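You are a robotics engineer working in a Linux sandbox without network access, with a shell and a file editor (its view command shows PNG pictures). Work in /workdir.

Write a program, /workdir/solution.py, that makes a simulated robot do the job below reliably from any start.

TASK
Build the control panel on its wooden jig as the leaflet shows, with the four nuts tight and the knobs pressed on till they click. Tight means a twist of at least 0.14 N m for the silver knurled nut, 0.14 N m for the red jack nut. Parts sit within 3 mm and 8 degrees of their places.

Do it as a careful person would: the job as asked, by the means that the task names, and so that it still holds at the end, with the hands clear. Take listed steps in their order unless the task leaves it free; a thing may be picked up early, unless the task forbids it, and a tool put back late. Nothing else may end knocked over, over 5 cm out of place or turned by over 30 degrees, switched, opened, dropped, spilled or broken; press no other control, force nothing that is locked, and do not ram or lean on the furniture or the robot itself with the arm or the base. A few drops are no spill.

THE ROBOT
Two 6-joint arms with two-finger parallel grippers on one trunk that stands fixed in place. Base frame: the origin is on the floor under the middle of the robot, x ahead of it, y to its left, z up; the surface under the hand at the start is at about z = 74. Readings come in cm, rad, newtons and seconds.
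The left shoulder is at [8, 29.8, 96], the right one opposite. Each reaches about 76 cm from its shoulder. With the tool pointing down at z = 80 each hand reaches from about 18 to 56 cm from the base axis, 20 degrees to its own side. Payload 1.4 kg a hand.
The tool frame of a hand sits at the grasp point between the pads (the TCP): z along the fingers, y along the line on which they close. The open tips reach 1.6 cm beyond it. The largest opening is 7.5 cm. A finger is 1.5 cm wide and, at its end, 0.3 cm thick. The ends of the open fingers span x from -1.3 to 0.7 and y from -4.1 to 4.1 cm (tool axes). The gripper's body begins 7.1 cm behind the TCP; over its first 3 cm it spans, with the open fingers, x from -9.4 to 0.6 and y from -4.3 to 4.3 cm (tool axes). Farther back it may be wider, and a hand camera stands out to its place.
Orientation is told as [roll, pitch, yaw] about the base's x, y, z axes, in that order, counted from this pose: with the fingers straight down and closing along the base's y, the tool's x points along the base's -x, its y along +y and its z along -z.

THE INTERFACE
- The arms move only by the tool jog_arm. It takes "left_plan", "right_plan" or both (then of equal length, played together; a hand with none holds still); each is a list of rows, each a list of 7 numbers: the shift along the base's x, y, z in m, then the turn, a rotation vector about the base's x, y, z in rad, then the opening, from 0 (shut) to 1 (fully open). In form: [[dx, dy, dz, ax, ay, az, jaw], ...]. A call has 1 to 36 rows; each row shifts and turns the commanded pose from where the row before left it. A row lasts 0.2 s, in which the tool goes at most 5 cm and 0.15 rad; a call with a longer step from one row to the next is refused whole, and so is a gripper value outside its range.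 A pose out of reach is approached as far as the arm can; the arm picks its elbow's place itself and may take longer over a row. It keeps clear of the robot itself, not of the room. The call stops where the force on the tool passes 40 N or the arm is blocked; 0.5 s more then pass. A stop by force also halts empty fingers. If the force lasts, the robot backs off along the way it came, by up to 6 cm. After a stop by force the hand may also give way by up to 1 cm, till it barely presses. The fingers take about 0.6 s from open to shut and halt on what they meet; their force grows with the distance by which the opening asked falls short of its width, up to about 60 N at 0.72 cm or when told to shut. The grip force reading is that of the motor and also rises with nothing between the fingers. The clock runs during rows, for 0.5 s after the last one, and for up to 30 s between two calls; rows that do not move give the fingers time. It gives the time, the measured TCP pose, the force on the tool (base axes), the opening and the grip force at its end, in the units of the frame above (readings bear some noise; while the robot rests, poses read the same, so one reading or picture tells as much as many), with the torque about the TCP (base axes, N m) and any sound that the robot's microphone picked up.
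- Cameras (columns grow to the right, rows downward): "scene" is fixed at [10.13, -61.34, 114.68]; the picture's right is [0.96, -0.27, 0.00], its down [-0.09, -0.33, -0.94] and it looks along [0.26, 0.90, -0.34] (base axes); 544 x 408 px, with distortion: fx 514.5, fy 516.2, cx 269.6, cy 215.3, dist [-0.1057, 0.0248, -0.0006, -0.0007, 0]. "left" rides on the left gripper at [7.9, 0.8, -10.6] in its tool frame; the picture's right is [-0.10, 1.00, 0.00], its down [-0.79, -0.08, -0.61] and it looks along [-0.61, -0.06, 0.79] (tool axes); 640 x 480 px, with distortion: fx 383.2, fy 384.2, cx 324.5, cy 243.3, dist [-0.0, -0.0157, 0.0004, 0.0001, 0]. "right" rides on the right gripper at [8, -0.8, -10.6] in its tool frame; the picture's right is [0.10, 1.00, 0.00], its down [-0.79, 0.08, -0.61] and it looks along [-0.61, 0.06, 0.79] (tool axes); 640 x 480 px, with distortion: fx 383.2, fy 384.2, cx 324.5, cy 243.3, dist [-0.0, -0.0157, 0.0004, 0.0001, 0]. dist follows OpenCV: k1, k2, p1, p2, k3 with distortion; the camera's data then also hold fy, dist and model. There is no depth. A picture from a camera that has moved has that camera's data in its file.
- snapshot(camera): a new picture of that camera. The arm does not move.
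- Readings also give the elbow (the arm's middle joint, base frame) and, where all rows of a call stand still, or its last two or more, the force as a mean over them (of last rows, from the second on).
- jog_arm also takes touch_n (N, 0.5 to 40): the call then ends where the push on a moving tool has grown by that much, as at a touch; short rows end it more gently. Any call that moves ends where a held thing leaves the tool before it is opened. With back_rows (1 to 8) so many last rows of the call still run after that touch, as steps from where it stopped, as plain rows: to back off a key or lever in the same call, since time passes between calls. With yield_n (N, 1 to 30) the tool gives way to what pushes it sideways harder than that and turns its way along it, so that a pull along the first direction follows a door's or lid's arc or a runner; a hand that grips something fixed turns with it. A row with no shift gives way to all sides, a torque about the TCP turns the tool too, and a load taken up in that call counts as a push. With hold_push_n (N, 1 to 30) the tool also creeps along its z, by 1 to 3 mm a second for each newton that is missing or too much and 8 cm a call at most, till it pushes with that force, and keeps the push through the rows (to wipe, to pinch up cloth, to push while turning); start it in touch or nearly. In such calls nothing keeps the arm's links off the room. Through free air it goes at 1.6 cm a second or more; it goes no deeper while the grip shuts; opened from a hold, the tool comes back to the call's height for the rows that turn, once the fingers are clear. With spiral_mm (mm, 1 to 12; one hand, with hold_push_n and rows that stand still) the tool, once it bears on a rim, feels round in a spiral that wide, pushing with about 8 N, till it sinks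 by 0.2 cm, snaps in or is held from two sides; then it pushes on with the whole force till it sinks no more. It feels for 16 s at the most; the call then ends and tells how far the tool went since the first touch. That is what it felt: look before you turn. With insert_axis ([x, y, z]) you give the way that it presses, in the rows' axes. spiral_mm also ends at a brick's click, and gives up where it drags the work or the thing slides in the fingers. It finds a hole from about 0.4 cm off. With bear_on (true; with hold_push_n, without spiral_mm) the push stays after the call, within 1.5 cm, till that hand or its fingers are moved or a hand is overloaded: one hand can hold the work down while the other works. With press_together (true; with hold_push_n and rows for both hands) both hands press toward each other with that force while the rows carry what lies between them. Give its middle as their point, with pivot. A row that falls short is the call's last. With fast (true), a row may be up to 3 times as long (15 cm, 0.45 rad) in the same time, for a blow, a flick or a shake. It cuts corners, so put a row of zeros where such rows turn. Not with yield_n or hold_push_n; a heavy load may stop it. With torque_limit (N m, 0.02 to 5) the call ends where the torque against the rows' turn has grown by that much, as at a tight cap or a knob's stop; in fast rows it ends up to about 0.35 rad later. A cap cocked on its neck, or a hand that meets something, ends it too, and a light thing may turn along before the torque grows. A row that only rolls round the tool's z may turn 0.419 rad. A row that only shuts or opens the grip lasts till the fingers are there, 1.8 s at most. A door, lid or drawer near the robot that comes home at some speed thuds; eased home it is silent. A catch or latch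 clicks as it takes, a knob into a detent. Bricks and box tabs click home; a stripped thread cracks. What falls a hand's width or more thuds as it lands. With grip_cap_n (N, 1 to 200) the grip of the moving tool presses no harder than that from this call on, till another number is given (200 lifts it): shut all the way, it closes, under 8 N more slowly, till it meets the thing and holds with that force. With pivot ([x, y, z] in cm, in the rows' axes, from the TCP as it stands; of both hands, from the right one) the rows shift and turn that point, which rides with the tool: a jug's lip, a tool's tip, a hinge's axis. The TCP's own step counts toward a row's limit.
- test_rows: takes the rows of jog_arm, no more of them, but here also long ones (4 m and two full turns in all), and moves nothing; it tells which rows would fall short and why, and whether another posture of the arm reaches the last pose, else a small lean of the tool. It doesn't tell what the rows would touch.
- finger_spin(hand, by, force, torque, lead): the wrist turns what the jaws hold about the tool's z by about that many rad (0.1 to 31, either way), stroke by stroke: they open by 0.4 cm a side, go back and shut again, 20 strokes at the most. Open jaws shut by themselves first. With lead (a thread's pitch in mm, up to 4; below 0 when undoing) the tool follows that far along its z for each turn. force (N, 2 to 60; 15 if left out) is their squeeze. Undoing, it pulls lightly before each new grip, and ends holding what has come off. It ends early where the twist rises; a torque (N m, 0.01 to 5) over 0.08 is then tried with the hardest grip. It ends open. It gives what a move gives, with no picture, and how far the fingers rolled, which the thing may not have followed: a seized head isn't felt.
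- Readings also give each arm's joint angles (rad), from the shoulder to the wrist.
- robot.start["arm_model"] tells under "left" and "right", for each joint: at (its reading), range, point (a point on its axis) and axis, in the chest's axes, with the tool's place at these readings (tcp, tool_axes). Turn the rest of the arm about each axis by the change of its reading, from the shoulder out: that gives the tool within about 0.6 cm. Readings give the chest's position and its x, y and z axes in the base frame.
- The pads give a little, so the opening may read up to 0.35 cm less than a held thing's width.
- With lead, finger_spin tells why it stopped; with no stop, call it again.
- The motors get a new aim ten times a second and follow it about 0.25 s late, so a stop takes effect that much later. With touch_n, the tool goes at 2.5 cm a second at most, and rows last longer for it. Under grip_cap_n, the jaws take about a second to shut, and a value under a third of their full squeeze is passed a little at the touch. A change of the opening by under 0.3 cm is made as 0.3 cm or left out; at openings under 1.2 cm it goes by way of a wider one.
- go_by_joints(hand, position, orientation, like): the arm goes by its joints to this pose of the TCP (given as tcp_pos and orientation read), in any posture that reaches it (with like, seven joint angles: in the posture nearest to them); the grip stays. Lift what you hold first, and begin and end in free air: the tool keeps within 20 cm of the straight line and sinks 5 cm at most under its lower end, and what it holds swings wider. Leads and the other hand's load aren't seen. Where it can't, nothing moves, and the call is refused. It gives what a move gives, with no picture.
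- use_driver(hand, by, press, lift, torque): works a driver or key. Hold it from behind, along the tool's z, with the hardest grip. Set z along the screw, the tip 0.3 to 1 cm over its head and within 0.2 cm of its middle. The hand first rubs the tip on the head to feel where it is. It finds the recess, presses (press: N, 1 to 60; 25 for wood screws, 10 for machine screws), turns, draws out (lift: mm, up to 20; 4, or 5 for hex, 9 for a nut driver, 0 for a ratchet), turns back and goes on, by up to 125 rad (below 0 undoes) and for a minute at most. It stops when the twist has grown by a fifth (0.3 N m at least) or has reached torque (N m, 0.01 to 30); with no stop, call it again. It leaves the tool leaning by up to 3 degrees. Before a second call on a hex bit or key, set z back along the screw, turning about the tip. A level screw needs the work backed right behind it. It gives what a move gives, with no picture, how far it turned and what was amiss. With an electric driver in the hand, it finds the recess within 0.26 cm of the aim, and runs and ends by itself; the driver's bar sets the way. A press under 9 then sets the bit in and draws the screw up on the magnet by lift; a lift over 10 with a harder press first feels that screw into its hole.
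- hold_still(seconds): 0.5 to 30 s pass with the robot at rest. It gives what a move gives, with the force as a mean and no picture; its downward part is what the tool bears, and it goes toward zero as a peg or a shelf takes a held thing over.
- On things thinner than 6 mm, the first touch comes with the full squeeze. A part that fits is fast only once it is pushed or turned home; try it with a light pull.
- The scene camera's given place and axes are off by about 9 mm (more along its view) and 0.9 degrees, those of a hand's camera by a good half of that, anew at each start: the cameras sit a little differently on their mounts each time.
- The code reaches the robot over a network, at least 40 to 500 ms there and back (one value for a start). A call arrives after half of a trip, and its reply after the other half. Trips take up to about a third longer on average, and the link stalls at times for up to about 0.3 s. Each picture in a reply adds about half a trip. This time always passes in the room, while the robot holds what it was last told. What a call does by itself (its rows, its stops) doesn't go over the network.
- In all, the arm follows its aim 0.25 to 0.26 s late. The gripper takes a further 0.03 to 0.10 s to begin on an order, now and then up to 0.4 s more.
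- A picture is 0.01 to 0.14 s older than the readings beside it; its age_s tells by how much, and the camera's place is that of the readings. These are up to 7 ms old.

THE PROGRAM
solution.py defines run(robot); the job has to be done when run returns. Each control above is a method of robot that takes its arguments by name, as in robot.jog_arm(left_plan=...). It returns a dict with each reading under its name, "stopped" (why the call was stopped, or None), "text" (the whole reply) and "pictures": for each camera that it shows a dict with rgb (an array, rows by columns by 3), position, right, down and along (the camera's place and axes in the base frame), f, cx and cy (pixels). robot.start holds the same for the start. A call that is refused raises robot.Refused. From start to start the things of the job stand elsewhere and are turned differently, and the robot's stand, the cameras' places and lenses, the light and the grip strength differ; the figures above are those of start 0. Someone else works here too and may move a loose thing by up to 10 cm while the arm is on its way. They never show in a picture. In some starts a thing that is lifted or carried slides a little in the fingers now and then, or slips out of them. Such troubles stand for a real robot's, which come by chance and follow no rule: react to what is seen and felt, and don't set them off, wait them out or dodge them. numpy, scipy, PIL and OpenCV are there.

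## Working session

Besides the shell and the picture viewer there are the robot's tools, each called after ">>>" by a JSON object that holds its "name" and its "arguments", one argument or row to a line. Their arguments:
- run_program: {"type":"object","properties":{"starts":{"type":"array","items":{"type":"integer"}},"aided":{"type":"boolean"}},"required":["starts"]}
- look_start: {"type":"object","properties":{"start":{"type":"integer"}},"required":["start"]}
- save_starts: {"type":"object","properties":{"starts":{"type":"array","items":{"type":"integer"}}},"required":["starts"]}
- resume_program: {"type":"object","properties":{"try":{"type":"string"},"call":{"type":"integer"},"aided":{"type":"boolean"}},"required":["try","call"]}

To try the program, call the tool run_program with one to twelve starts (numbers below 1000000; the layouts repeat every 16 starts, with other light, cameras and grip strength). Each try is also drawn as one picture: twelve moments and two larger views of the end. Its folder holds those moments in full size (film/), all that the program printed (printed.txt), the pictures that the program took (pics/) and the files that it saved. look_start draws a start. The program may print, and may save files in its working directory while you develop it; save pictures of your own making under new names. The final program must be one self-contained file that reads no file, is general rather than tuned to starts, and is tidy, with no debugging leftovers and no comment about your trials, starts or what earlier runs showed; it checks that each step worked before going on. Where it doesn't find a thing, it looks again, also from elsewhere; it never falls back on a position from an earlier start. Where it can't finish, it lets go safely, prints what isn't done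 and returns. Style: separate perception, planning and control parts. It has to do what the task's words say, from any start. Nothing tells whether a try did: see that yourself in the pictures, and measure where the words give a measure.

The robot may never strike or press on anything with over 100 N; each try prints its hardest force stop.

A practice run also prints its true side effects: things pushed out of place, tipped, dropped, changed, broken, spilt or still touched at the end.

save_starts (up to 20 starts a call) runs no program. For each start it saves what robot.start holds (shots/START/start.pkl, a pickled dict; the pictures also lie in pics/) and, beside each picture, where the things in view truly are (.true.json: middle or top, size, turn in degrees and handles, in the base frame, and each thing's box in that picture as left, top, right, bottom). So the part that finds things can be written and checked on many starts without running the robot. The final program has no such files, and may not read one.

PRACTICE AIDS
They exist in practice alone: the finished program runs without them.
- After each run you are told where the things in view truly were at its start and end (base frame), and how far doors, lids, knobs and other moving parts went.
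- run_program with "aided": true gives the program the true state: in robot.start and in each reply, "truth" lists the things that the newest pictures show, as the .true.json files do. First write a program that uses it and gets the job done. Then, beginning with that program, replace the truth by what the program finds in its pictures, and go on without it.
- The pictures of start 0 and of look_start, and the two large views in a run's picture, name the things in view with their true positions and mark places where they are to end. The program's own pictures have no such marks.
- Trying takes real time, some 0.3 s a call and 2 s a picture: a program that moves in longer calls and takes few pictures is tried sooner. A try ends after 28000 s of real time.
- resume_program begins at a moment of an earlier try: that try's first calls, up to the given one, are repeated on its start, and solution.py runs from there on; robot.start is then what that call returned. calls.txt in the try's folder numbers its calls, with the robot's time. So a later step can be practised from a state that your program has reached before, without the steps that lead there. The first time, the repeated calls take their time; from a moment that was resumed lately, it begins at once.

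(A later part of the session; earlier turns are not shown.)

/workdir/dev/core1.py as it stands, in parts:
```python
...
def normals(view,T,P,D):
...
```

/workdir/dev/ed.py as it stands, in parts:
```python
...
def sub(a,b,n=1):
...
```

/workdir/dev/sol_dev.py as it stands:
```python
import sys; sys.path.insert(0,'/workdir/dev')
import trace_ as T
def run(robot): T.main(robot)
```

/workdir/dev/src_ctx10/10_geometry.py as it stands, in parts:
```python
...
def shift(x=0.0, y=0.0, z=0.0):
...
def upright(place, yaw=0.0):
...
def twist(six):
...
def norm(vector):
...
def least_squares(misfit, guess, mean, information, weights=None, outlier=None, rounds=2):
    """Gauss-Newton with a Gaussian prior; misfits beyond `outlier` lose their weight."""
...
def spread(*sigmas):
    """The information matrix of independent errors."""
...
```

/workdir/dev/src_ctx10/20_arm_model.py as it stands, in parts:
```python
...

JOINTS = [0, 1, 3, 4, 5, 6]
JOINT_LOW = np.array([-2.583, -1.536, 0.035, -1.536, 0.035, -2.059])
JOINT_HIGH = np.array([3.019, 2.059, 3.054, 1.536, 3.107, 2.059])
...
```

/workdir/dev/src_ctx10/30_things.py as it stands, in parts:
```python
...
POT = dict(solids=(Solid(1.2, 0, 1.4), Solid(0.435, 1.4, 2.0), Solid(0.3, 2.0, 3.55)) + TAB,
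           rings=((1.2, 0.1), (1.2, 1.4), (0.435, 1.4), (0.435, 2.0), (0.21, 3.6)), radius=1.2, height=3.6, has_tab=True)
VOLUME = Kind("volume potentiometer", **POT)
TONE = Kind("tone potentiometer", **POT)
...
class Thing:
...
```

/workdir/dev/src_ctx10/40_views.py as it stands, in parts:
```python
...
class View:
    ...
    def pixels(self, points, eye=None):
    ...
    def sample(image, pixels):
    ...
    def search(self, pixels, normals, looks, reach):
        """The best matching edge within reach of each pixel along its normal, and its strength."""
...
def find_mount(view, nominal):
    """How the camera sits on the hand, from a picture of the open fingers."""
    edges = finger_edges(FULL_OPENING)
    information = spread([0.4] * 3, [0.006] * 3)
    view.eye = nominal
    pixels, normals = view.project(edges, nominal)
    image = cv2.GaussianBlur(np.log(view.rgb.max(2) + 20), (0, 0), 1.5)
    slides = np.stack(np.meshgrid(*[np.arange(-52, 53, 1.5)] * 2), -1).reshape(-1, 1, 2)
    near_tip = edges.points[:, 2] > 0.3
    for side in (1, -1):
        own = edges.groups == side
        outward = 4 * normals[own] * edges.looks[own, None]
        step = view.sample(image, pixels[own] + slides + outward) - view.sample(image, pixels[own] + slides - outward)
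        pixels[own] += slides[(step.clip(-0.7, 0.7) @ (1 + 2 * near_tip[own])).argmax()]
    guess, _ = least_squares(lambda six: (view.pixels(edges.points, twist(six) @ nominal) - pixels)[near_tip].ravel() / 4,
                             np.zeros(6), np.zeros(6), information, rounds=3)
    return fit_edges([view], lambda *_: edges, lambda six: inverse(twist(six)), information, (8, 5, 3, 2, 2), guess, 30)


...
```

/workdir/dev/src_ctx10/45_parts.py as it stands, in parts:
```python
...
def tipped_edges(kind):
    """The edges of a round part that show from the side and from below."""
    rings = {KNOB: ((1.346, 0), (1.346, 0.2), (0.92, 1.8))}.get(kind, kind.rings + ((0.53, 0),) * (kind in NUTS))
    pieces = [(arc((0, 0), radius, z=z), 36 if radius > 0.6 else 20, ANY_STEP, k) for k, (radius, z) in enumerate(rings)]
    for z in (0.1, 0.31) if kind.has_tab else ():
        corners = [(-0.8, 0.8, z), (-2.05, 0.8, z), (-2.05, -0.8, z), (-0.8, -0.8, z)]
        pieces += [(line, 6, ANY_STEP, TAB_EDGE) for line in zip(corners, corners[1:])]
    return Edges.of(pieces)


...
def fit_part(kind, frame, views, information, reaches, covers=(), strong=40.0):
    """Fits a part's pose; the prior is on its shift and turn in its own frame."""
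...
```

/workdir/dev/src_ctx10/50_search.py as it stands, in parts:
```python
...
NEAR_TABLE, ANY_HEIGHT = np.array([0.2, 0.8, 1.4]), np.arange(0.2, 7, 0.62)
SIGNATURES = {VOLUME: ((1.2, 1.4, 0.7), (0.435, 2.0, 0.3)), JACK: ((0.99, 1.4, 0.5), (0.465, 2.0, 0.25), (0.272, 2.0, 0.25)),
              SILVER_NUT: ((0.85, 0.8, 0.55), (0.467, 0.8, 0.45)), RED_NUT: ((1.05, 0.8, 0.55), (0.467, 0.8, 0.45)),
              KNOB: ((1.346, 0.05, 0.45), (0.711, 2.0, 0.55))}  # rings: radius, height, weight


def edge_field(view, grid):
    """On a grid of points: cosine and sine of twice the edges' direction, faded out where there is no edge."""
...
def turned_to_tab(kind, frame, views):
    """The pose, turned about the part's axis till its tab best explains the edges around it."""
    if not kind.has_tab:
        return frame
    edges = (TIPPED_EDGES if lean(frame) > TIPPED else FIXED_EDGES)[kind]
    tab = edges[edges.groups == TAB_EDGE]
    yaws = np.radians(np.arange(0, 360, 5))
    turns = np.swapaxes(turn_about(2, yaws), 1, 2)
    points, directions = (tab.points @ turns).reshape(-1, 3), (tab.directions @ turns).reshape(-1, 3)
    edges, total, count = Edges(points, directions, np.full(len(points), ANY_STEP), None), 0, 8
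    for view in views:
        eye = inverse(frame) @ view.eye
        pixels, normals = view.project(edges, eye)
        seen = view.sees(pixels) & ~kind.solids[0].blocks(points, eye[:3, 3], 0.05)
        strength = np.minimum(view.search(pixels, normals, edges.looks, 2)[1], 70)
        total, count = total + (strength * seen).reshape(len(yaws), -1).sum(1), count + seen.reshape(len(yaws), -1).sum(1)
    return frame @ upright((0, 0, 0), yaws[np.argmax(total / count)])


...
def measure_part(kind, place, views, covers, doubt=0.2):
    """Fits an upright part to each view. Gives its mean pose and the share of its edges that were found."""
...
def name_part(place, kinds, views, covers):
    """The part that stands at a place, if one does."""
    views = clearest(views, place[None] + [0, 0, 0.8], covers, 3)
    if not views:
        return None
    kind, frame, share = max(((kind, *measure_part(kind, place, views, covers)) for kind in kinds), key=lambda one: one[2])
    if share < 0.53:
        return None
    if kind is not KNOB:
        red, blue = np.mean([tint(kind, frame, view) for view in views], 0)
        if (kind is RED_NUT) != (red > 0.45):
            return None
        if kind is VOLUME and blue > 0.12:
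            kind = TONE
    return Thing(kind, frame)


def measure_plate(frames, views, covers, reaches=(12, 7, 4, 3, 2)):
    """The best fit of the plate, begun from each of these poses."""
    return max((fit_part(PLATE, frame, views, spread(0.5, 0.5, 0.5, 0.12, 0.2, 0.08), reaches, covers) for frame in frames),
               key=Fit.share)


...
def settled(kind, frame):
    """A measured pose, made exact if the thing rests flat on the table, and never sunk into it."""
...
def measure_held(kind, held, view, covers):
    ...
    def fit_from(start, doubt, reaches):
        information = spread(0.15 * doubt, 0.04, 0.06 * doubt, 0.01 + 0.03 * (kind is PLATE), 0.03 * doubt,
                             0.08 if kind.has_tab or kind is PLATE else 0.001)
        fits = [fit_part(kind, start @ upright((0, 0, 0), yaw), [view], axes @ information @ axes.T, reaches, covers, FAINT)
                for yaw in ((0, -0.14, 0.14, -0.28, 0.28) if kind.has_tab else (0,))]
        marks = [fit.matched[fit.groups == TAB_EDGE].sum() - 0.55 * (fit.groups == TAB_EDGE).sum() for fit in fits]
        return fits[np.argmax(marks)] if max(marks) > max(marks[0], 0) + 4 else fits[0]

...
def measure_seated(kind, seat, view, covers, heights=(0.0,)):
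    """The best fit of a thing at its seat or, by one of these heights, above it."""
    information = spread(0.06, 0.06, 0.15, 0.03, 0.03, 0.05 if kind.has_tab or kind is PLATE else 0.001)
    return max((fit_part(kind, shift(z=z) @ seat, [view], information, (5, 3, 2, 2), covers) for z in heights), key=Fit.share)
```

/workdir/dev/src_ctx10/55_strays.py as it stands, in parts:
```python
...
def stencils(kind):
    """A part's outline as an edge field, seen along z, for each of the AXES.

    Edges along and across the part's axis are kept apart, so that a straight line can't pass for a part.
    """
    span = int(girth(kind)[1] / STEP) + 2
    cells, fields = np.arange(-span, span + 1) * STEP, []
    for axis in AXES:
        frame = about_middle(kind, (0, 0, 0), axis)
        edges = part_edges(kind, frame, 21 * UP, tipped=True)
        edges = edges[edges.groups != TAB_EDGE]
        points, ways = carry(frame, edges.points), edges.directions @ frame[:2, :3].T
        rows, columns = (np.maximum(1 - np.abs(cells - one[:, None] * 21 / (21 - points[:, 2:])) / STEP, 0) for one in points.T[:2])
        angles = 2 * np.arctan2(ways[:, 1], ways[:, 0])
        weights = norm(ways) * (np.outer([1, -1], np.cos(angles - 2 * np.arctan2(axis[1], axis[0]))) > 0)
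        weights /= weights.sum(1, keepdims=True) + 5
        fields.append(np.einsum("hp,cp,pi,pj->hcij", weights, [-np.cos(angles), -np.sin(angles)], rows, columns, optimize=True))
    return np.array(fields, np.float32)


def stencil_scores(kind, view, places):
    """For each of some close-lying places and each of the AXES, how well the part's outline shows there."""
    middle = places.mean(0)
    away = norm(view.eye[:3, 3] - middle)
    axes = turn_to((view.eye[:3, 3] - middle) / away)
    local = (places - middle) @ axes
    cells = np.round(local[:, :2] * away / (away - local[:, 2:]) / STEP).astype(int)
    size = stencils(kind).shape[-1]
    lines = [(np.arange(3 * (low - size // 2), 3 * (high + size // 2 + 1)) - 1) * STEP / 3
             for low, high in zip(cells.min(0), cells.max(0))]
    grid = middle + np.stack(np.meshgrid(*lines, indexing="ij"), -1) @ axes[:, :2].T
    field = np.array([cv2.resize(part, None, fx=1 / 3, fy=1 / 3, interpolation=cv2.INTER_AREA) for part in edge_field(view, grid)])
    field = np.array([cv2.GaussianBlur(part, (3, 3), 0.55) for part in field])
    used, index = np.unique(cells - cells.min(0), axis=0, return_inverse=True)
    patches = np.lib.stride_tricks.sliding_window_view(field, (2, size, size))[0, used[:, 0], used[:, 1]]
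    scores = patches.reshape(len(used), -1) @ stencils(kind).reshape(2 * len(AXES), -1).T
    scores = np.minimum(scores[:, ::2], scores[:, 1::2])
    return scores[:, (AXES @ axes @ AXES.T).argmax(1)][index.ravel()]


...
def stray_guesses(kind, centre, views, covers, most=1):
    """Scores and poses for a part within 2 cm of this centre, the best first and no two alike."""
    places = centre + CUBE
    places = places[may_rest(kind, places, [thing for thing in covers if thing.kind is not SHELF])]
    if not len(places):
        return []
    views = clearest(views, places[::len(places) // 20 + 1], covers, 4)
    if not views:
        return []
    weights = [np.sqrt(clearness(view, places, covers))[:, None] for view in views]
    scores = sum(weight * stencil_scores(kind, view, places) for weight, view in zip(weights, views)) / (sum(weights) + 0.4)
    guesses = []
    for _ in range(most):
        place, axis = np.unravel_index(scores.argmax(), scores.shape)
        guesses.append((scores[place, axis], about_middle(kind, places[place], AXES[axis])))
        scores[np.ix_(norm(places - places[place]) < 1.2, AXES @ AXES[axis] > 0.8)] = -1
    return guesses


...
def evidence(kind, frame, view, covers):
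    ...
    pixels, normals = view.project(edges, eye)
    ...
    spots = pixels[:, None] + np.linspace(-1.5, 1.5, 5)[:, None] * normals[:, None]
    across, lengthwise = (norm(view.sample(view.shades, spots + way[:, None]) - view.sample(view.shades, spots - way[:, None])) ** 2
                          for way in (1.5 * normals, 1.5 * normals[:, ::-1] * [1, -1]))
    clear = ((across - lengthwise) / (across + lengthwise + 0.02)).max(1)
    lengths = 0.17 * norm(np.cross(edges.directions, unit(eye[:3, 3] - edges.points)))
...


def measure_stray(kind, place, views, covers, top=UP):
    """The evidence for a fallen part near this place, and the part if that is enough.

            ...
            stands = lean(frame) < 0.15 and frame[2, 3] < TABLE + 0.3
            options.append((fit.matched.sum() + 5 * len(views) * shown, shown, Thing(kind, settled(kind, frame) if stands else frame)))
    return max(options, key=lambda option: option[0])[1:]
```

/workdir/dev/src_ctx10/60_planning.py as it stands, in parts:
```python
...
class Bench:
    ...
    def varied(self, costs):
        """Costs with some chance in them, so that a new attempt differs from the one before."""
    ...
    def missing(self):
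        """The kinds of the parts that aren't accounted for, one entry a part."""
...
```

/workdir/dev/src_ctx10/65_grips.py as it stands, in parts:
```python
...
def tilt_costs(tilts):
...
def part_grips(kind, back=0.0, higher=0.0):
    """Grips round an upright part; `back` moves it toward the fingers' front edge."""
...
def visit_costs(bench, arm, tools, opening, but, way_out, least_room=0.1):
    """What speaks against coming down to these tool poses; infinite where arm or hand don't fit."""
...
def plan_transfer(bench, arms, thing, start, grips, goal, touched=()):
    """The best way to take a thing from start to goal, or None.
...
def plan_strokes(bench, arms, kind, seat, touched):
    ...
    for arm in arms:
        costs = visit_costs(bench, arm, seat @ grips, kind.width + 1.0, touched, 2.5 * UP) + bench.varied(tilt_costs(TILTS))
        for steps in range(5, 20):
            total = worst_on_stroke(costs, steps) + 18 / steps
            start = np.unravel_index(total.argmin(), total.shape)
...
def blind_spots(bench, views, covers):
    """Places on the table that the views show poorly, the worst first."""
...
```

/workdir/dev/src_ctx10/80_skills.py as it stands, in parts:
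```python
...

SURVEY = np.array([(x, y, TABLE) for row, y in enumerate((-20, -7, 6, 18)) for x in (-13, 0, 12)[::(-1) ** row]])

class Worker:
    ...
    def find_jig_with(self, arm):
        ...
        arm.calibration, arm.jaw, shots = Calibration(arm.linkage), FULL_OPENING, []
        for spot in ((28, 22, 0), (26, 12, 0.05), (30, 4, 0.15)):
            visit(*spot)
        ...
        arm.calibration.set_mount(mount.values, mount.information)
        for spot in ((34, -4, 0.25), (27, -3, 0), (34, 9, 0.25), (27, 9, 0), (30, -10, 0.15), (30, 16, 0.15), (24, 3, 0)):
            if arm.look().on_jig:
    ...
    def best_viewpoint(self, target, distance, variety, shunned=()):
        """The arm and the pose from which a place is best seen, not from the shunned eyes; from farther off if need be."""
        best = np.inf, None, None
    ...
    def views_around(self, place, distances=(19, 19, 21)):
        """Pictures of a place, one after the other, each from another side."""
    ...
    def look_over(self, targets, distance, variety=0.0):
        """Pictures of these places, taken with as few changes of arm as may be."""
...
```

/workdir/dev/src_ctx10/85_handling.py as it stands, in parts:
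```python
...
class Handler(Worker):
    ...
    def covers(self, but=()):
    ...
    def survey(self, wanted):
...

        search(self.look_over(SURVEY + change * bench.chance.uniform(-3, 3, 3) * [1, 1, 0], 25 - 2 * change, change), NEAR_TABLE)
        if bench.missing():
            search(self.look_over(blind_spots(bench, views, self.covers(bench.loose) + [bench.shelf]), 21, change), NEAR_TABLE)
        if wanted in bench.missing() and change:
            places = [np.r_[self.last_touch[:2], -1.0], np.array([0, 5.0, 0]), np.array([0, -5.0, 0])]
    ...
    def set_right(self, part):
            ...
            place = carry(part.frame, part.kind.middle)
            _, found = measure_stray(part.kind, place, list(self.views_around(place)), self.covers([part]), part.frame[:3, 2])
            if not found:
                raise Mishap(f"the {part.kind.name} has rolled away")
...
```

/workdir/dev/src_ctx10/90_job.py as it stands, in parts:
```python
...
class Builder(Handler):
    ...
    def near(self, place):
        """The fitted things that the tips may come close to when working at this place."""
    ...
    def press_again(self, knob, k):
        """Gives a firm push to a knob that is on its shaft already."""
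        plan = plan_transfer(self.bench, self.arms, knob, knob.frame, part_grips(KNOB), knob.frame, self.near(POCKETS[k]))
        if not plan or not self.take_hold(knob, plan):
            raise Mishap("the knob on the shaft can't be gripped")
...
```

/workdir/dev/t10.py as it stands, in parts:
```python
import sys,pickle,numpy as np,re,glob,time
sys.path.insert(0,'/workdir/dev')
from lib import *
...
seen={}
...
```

```bash
cd /workdir && cat > dev/e55.py <<'EOF'
import sys; sys.path.insert(0,'/workdir/dev')
from ed import *
sub("JOINTS = [0, 1, 3, 4, 5, 6]\nJOINT_LOW","JOINT_LOW")
sub("(0.21, 3.6)), radius=1.2,","(0.21, 3.6)),\n           radius=1.2,")
sub("""    guess, _ = least_squares(lambda six: (view.pixels(edges.points, twist(six) @ nominal) - pixels)[near_tip].ravel() / 4,
                             np.zeros(6), np.zeros(6), information, rounds=3)
""","""
    def misfit(six):
        return (view.pixels(edges.points, twist(six) @ nominal) - pixels)[near_tip].ravel() / 4

    guess, _ = least_squares(misfit, np.zeros(6), np.zeros(6), information, rounds=3)
""")
sub("""    pieces = [(arc((0, 0), radius, z=z), 36 if radius > 0.6 else 20, ANY_STEP, k) for k, (radius, z) in enumerate(rings)]
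""","""    pieces = [(arc((0, 0), radius, z=z), 36 if radius > 0.6 else 20, ANY_STEP, k)
              for k, (radius, z) in enumerate(rings)]
""")
sub("for line in zip(corners, corners[1:])]","for line in pairwise(corners)]")
sub("""SIGNATURES = {VOLUME: ((1.2, 1.4, 0.7), (0.435, 2.0, 0.3)), JACK: ((0.99, 1.4, 0.5), (0.465, 2.0, 0.25), (0.272, 2.0, 0.25)),
              SILVER_NUT: ((0.85, 0.8, 0.55), (0.467, 0.8, 0.45)), RED_NUT: ((1.05, 0.8, 0.55), (0.467, 0.8, 0.45)),
              KNOB: ((1.346, 0.05, 0.45), (0.711, 2.0, 0.55))}  # rings: radius, height, weight
""","""SIGNATURES = {  # the rings that give a part away: radius, height, weight
    VOLUME: ((1.2, 1.4, 0.7), (0.435, 2.0, 0.3)),
    JACK: ((0.99, 1.4, 0.5), (0.465, 2.0, 0.25), (0.272, 2.0, 0.25)),
    SILVER_NUT: ((0.85, 0.8, 0.55), (0.467, 0.8, 0.45)),
    RED_NUT: ((1.05, 0.8, 0.55), (0.467, 0.8, 0.45)),
    KNOB: ((1.346, 0.05, 0.45), (0.711, 2.0, 0.55)),
}
""")
sub("""        total, count = total + (strength * seen).reshape(len(yaws), -1).sum(1), count + seen.reshape(len(yaws), -1).sum(1)
""","""        total += (strength * seen).reshape(len(yaws), -1).sum(1)
        count += seen.reshape(len(yaws), -1).sum(1)
""")
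sub("""    kind, frame, share = max(((kind, *measure_part(kind, place, views, covers)) for kind in kinds), key=lambda one: one[2])
""","""    options = [(kind, *measure_part(kind, place, views, covers)) for kind in kinds]
    kind, frame, share = max(options, key=lambda option: option[2])
""")
sub("""    return max((fit_part(PLATE, frame, views, spread(0.5, 0.5, 0.5, 0.12, 0.2, 0.08), reaches, covers) for frame in frames),
               key=Fit.share)
""","""    information = spread(0.5, 0.5, 0.5, 0.12, 0.2, 0.08)
    return max((fit_part(PLATE, frame, views, information, reaches, covers) for frame in frames), key=Fit.share)
""")
sub("""        information = spread(0.15 * doubt, 0.04, 0.06 * doubt, 0.01 + 0.03 * (kind is PLATE), 0.03 * doubt,
                             0.08 if kind.has_tab or kind is PLATE else 0.001)
        fits = [fit_part(kind, start @ upright((0, 0, 0), yaw), [view], axes @ information @ axes.T, reaches, covers, FAINT)
""","""        information = axes @ spread(0.15 * doubt, 0.04, 0.06 * doubt, 0.01 + 0.03 * (kind is PLATE), 0.03 * doubt,
                                    0.08 if kind.has_tab or kind is PLATE else 0.001) @ axes.T
        fits = [fit_part(kind, start @ upright((0, 0, 0), yaw), [view], information, reaches, covers, FAINT)
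""")
sub("""    return max((fit_part(kind, shift(z=z) @ seat, [view], information, (5, 3, 2, 2), covers) for z in heights), key=Fit.share)
""","""    fits = [fit_part(kind, shift(z=z) @ seat, [view], information, (5, 3, 2, 2), covers) for z in heights]
    return max(fits, key=Fit.share)
""")
sub("""        rows, columns = (np.maximum(1 - np.abs(cells - one[:, None] * 21 / (21 - points[:, 2:])) / STEP, 0) for one in points.T[:2])
""","""        flat = points[:, :2] * 21 / (21 - points[:, 2:])
        rows, columns = (np.maximum(1 - np.abs(cells - one[:, None]) / STEP, 0) for one in flat.T)
""")
sub("""        fields.append(np.einsum("hp,cp,pi,pj->hcij", weights, [-np.cos(angles), -np.sin(angles)], rows, columns, optimize=True))
""","""        waves = -np.cos(angles), -np.sin(angles)
        fields.append(np.einsum("hp,cp,pi,pj->hcij", weights, np.array(waves), rows, columns, optimize=True))
""")
sub("""    field = np.array([cv2.resize(part, None, fx=1 / 3, fy=1 / 3, interpolation=cv2.INTER_AREA) for part in edge_field(view, grid)])
    field = np.array([cv2.GaussianBlur(part, (3, 3), 0.55) for part in field])
""","""    coarse = [cv2.resize(part, None, fx=1 / 3, fy=1 / 3, interpolation=cv2.INTER_AREA)
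              for part in edge_field(view, grid)]
    smooth = np.array([cv2.GaussianBlur(part, (3, 3), 0.55) for part in coarse])
""")
sub("sliding_window_view(field, ","sliding_window_view(smooth, ")
sub("""    scores = sum(weight * stencil_scores(kind, view, places) for weight, view in zip(weights, views)) / (sum(weights) + 0.4)
""","""    scores = sum(weight * stencil_scores(kind, view, places) for weight, view in zip(weights, views))
    scores /= sum(weights) + 0.4
""")
sub("""    across, lengthwise = (norm(view.sample(view.shades, spots + way[:, None]) - view.sample(view.shades, spots - way[:, None])) ** 2
                          for way in (1.5 * normals, 1.5 * normals[:, ::-1] * [1, -1]))
""","""    across, lengthwise = (norm(view.sample(view.shades, spots + way) - view.sample(view.shades, spots - way)) ** 2
                          for way in (1.5 * normals[:, None], 1.5 * normals[:, None, ::-1] * [1, -1]))
""")
sub("""            options.append((fit.matched.sum() + 5 * len(views) * shown, shown, Thing(kind, settled(kind, frame) if stands else frame)))
""","""            part = Thing(kind, settled(kind, frame) if stands else frame)
            options.append((fit.matched.sum() + 5 * len(views) * shown, shown, part))
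""")
sub("""        costs = visit_costs(bench, arm, seat @ grips, kind.width + 1.0, touched, 2.5 * UP) + bench.varied(tilt_costs(TILTS))
""","""        costs = visit_costs(bench, arm, seat @ grips, kind.width + 1.0, touched, 2.5 * UP)
        costs += bench.varied(tilt_costs(TILTS))
""")
sub("for spot in ((28, 22, 0), (26, 12, 0.05), (30, 4, 0.15)):","for spot in FINGER_LOOKS:")
sub("for spot in ((34, -4, 0.25), (27, -3, 0), (34, 9, 0.25), (27, 9, 0), (30, -10, 0.15), (30, 16, 0.15), (24, 3, 0)):","for spot in JIG_LOOKS:")
sub("SURVEY = np.array(","""# Places ahead of the robot and toward the arm's own side, each with the hand's tilt.
FINGER_LOOKS = ((28, 22, 0), (26, 12, 0.05), (30, 4, 0.15))
JIG_LOOKS = ((34, -4, 0.25), (27, -3, 0), (34, 9, 0.25), (27, 9, 0), (30, -10, 0.15), (30, 16, 0.15), (24, 3, 0))
SURVEY = np.array(""")
sub('"""The arm and the pose from which a place is best seen, not from the shunned eyes; from farther off if need be."""','"""The arm and pose from which a place is best seen, not from the shunned eyes; farther off if need be."""')
sub("""        search(self.look_over(SURVEY + change * bench.chance.uniform(-3, 3, 3) * [1, 1, 0], 25 - 2 * change, change), NEAR_TABLE)
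        if bench.missing():
            search(self.look_over(blind_spots(bench, views, self.covers(bench.loose) + [bench.shelf]), 21, change), NEAR_TABLE)
""","""        places = SURVEY + change * bench.chance.uniform(-3, 3, 3) * [1, 1, 0]
        search(self.look_over(places, 25 - 2 * change, change), NEAR_TABLE)
        if bench.missing():
            places = blind_spots(bench, views, self.covers(bench.loose) + [bench.shelf])
            search(self.look_over(places, 21, change), NEAR_TABLE)
""")
sub("""            _, found = measure_stray(part.kind, place, list(self.views_around(place)), self.covers([part]), part.frame[:3, 2])
""","""            views = list(self.views_around(place))
            _, found = measure_stray(part.kind, place, views, self.covers([part]), part.frame[:3, 2])
""")
sub("""        plan = plan_transfer(self.bench, self.arms, knob, knob.frame, part_grips(KNOB), knob.frame, self.near(POCKETS[k]))
""","""        touched = self.near(POCKETS[k])
        plan = plan_transfer(self.bench, self.arms, knob, knob.frame, part_grips(KNOB), knob.frame, touched)
""")
EOF
python dev/e55.py && python dev/unused.py; awk 'length>120{print FILENAME":"FNR": "length}' src/*.py; grep -n "JOINTS" dev/lib.py dev/trace_.py; cp dev/sol_dev.py solution.py; timeout 300 python dev/t10.py 15 | tail -2
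```

```text
undefined set()
282
15 447 relay left cost 3.3 yaw 10 tilt -22 out(1.7 0.7 4.5) to(-9.7 0.0) | final left cost 1.3 yaw -90 tilt 0 out(0.0 0.0 4.5) 3.0s
```

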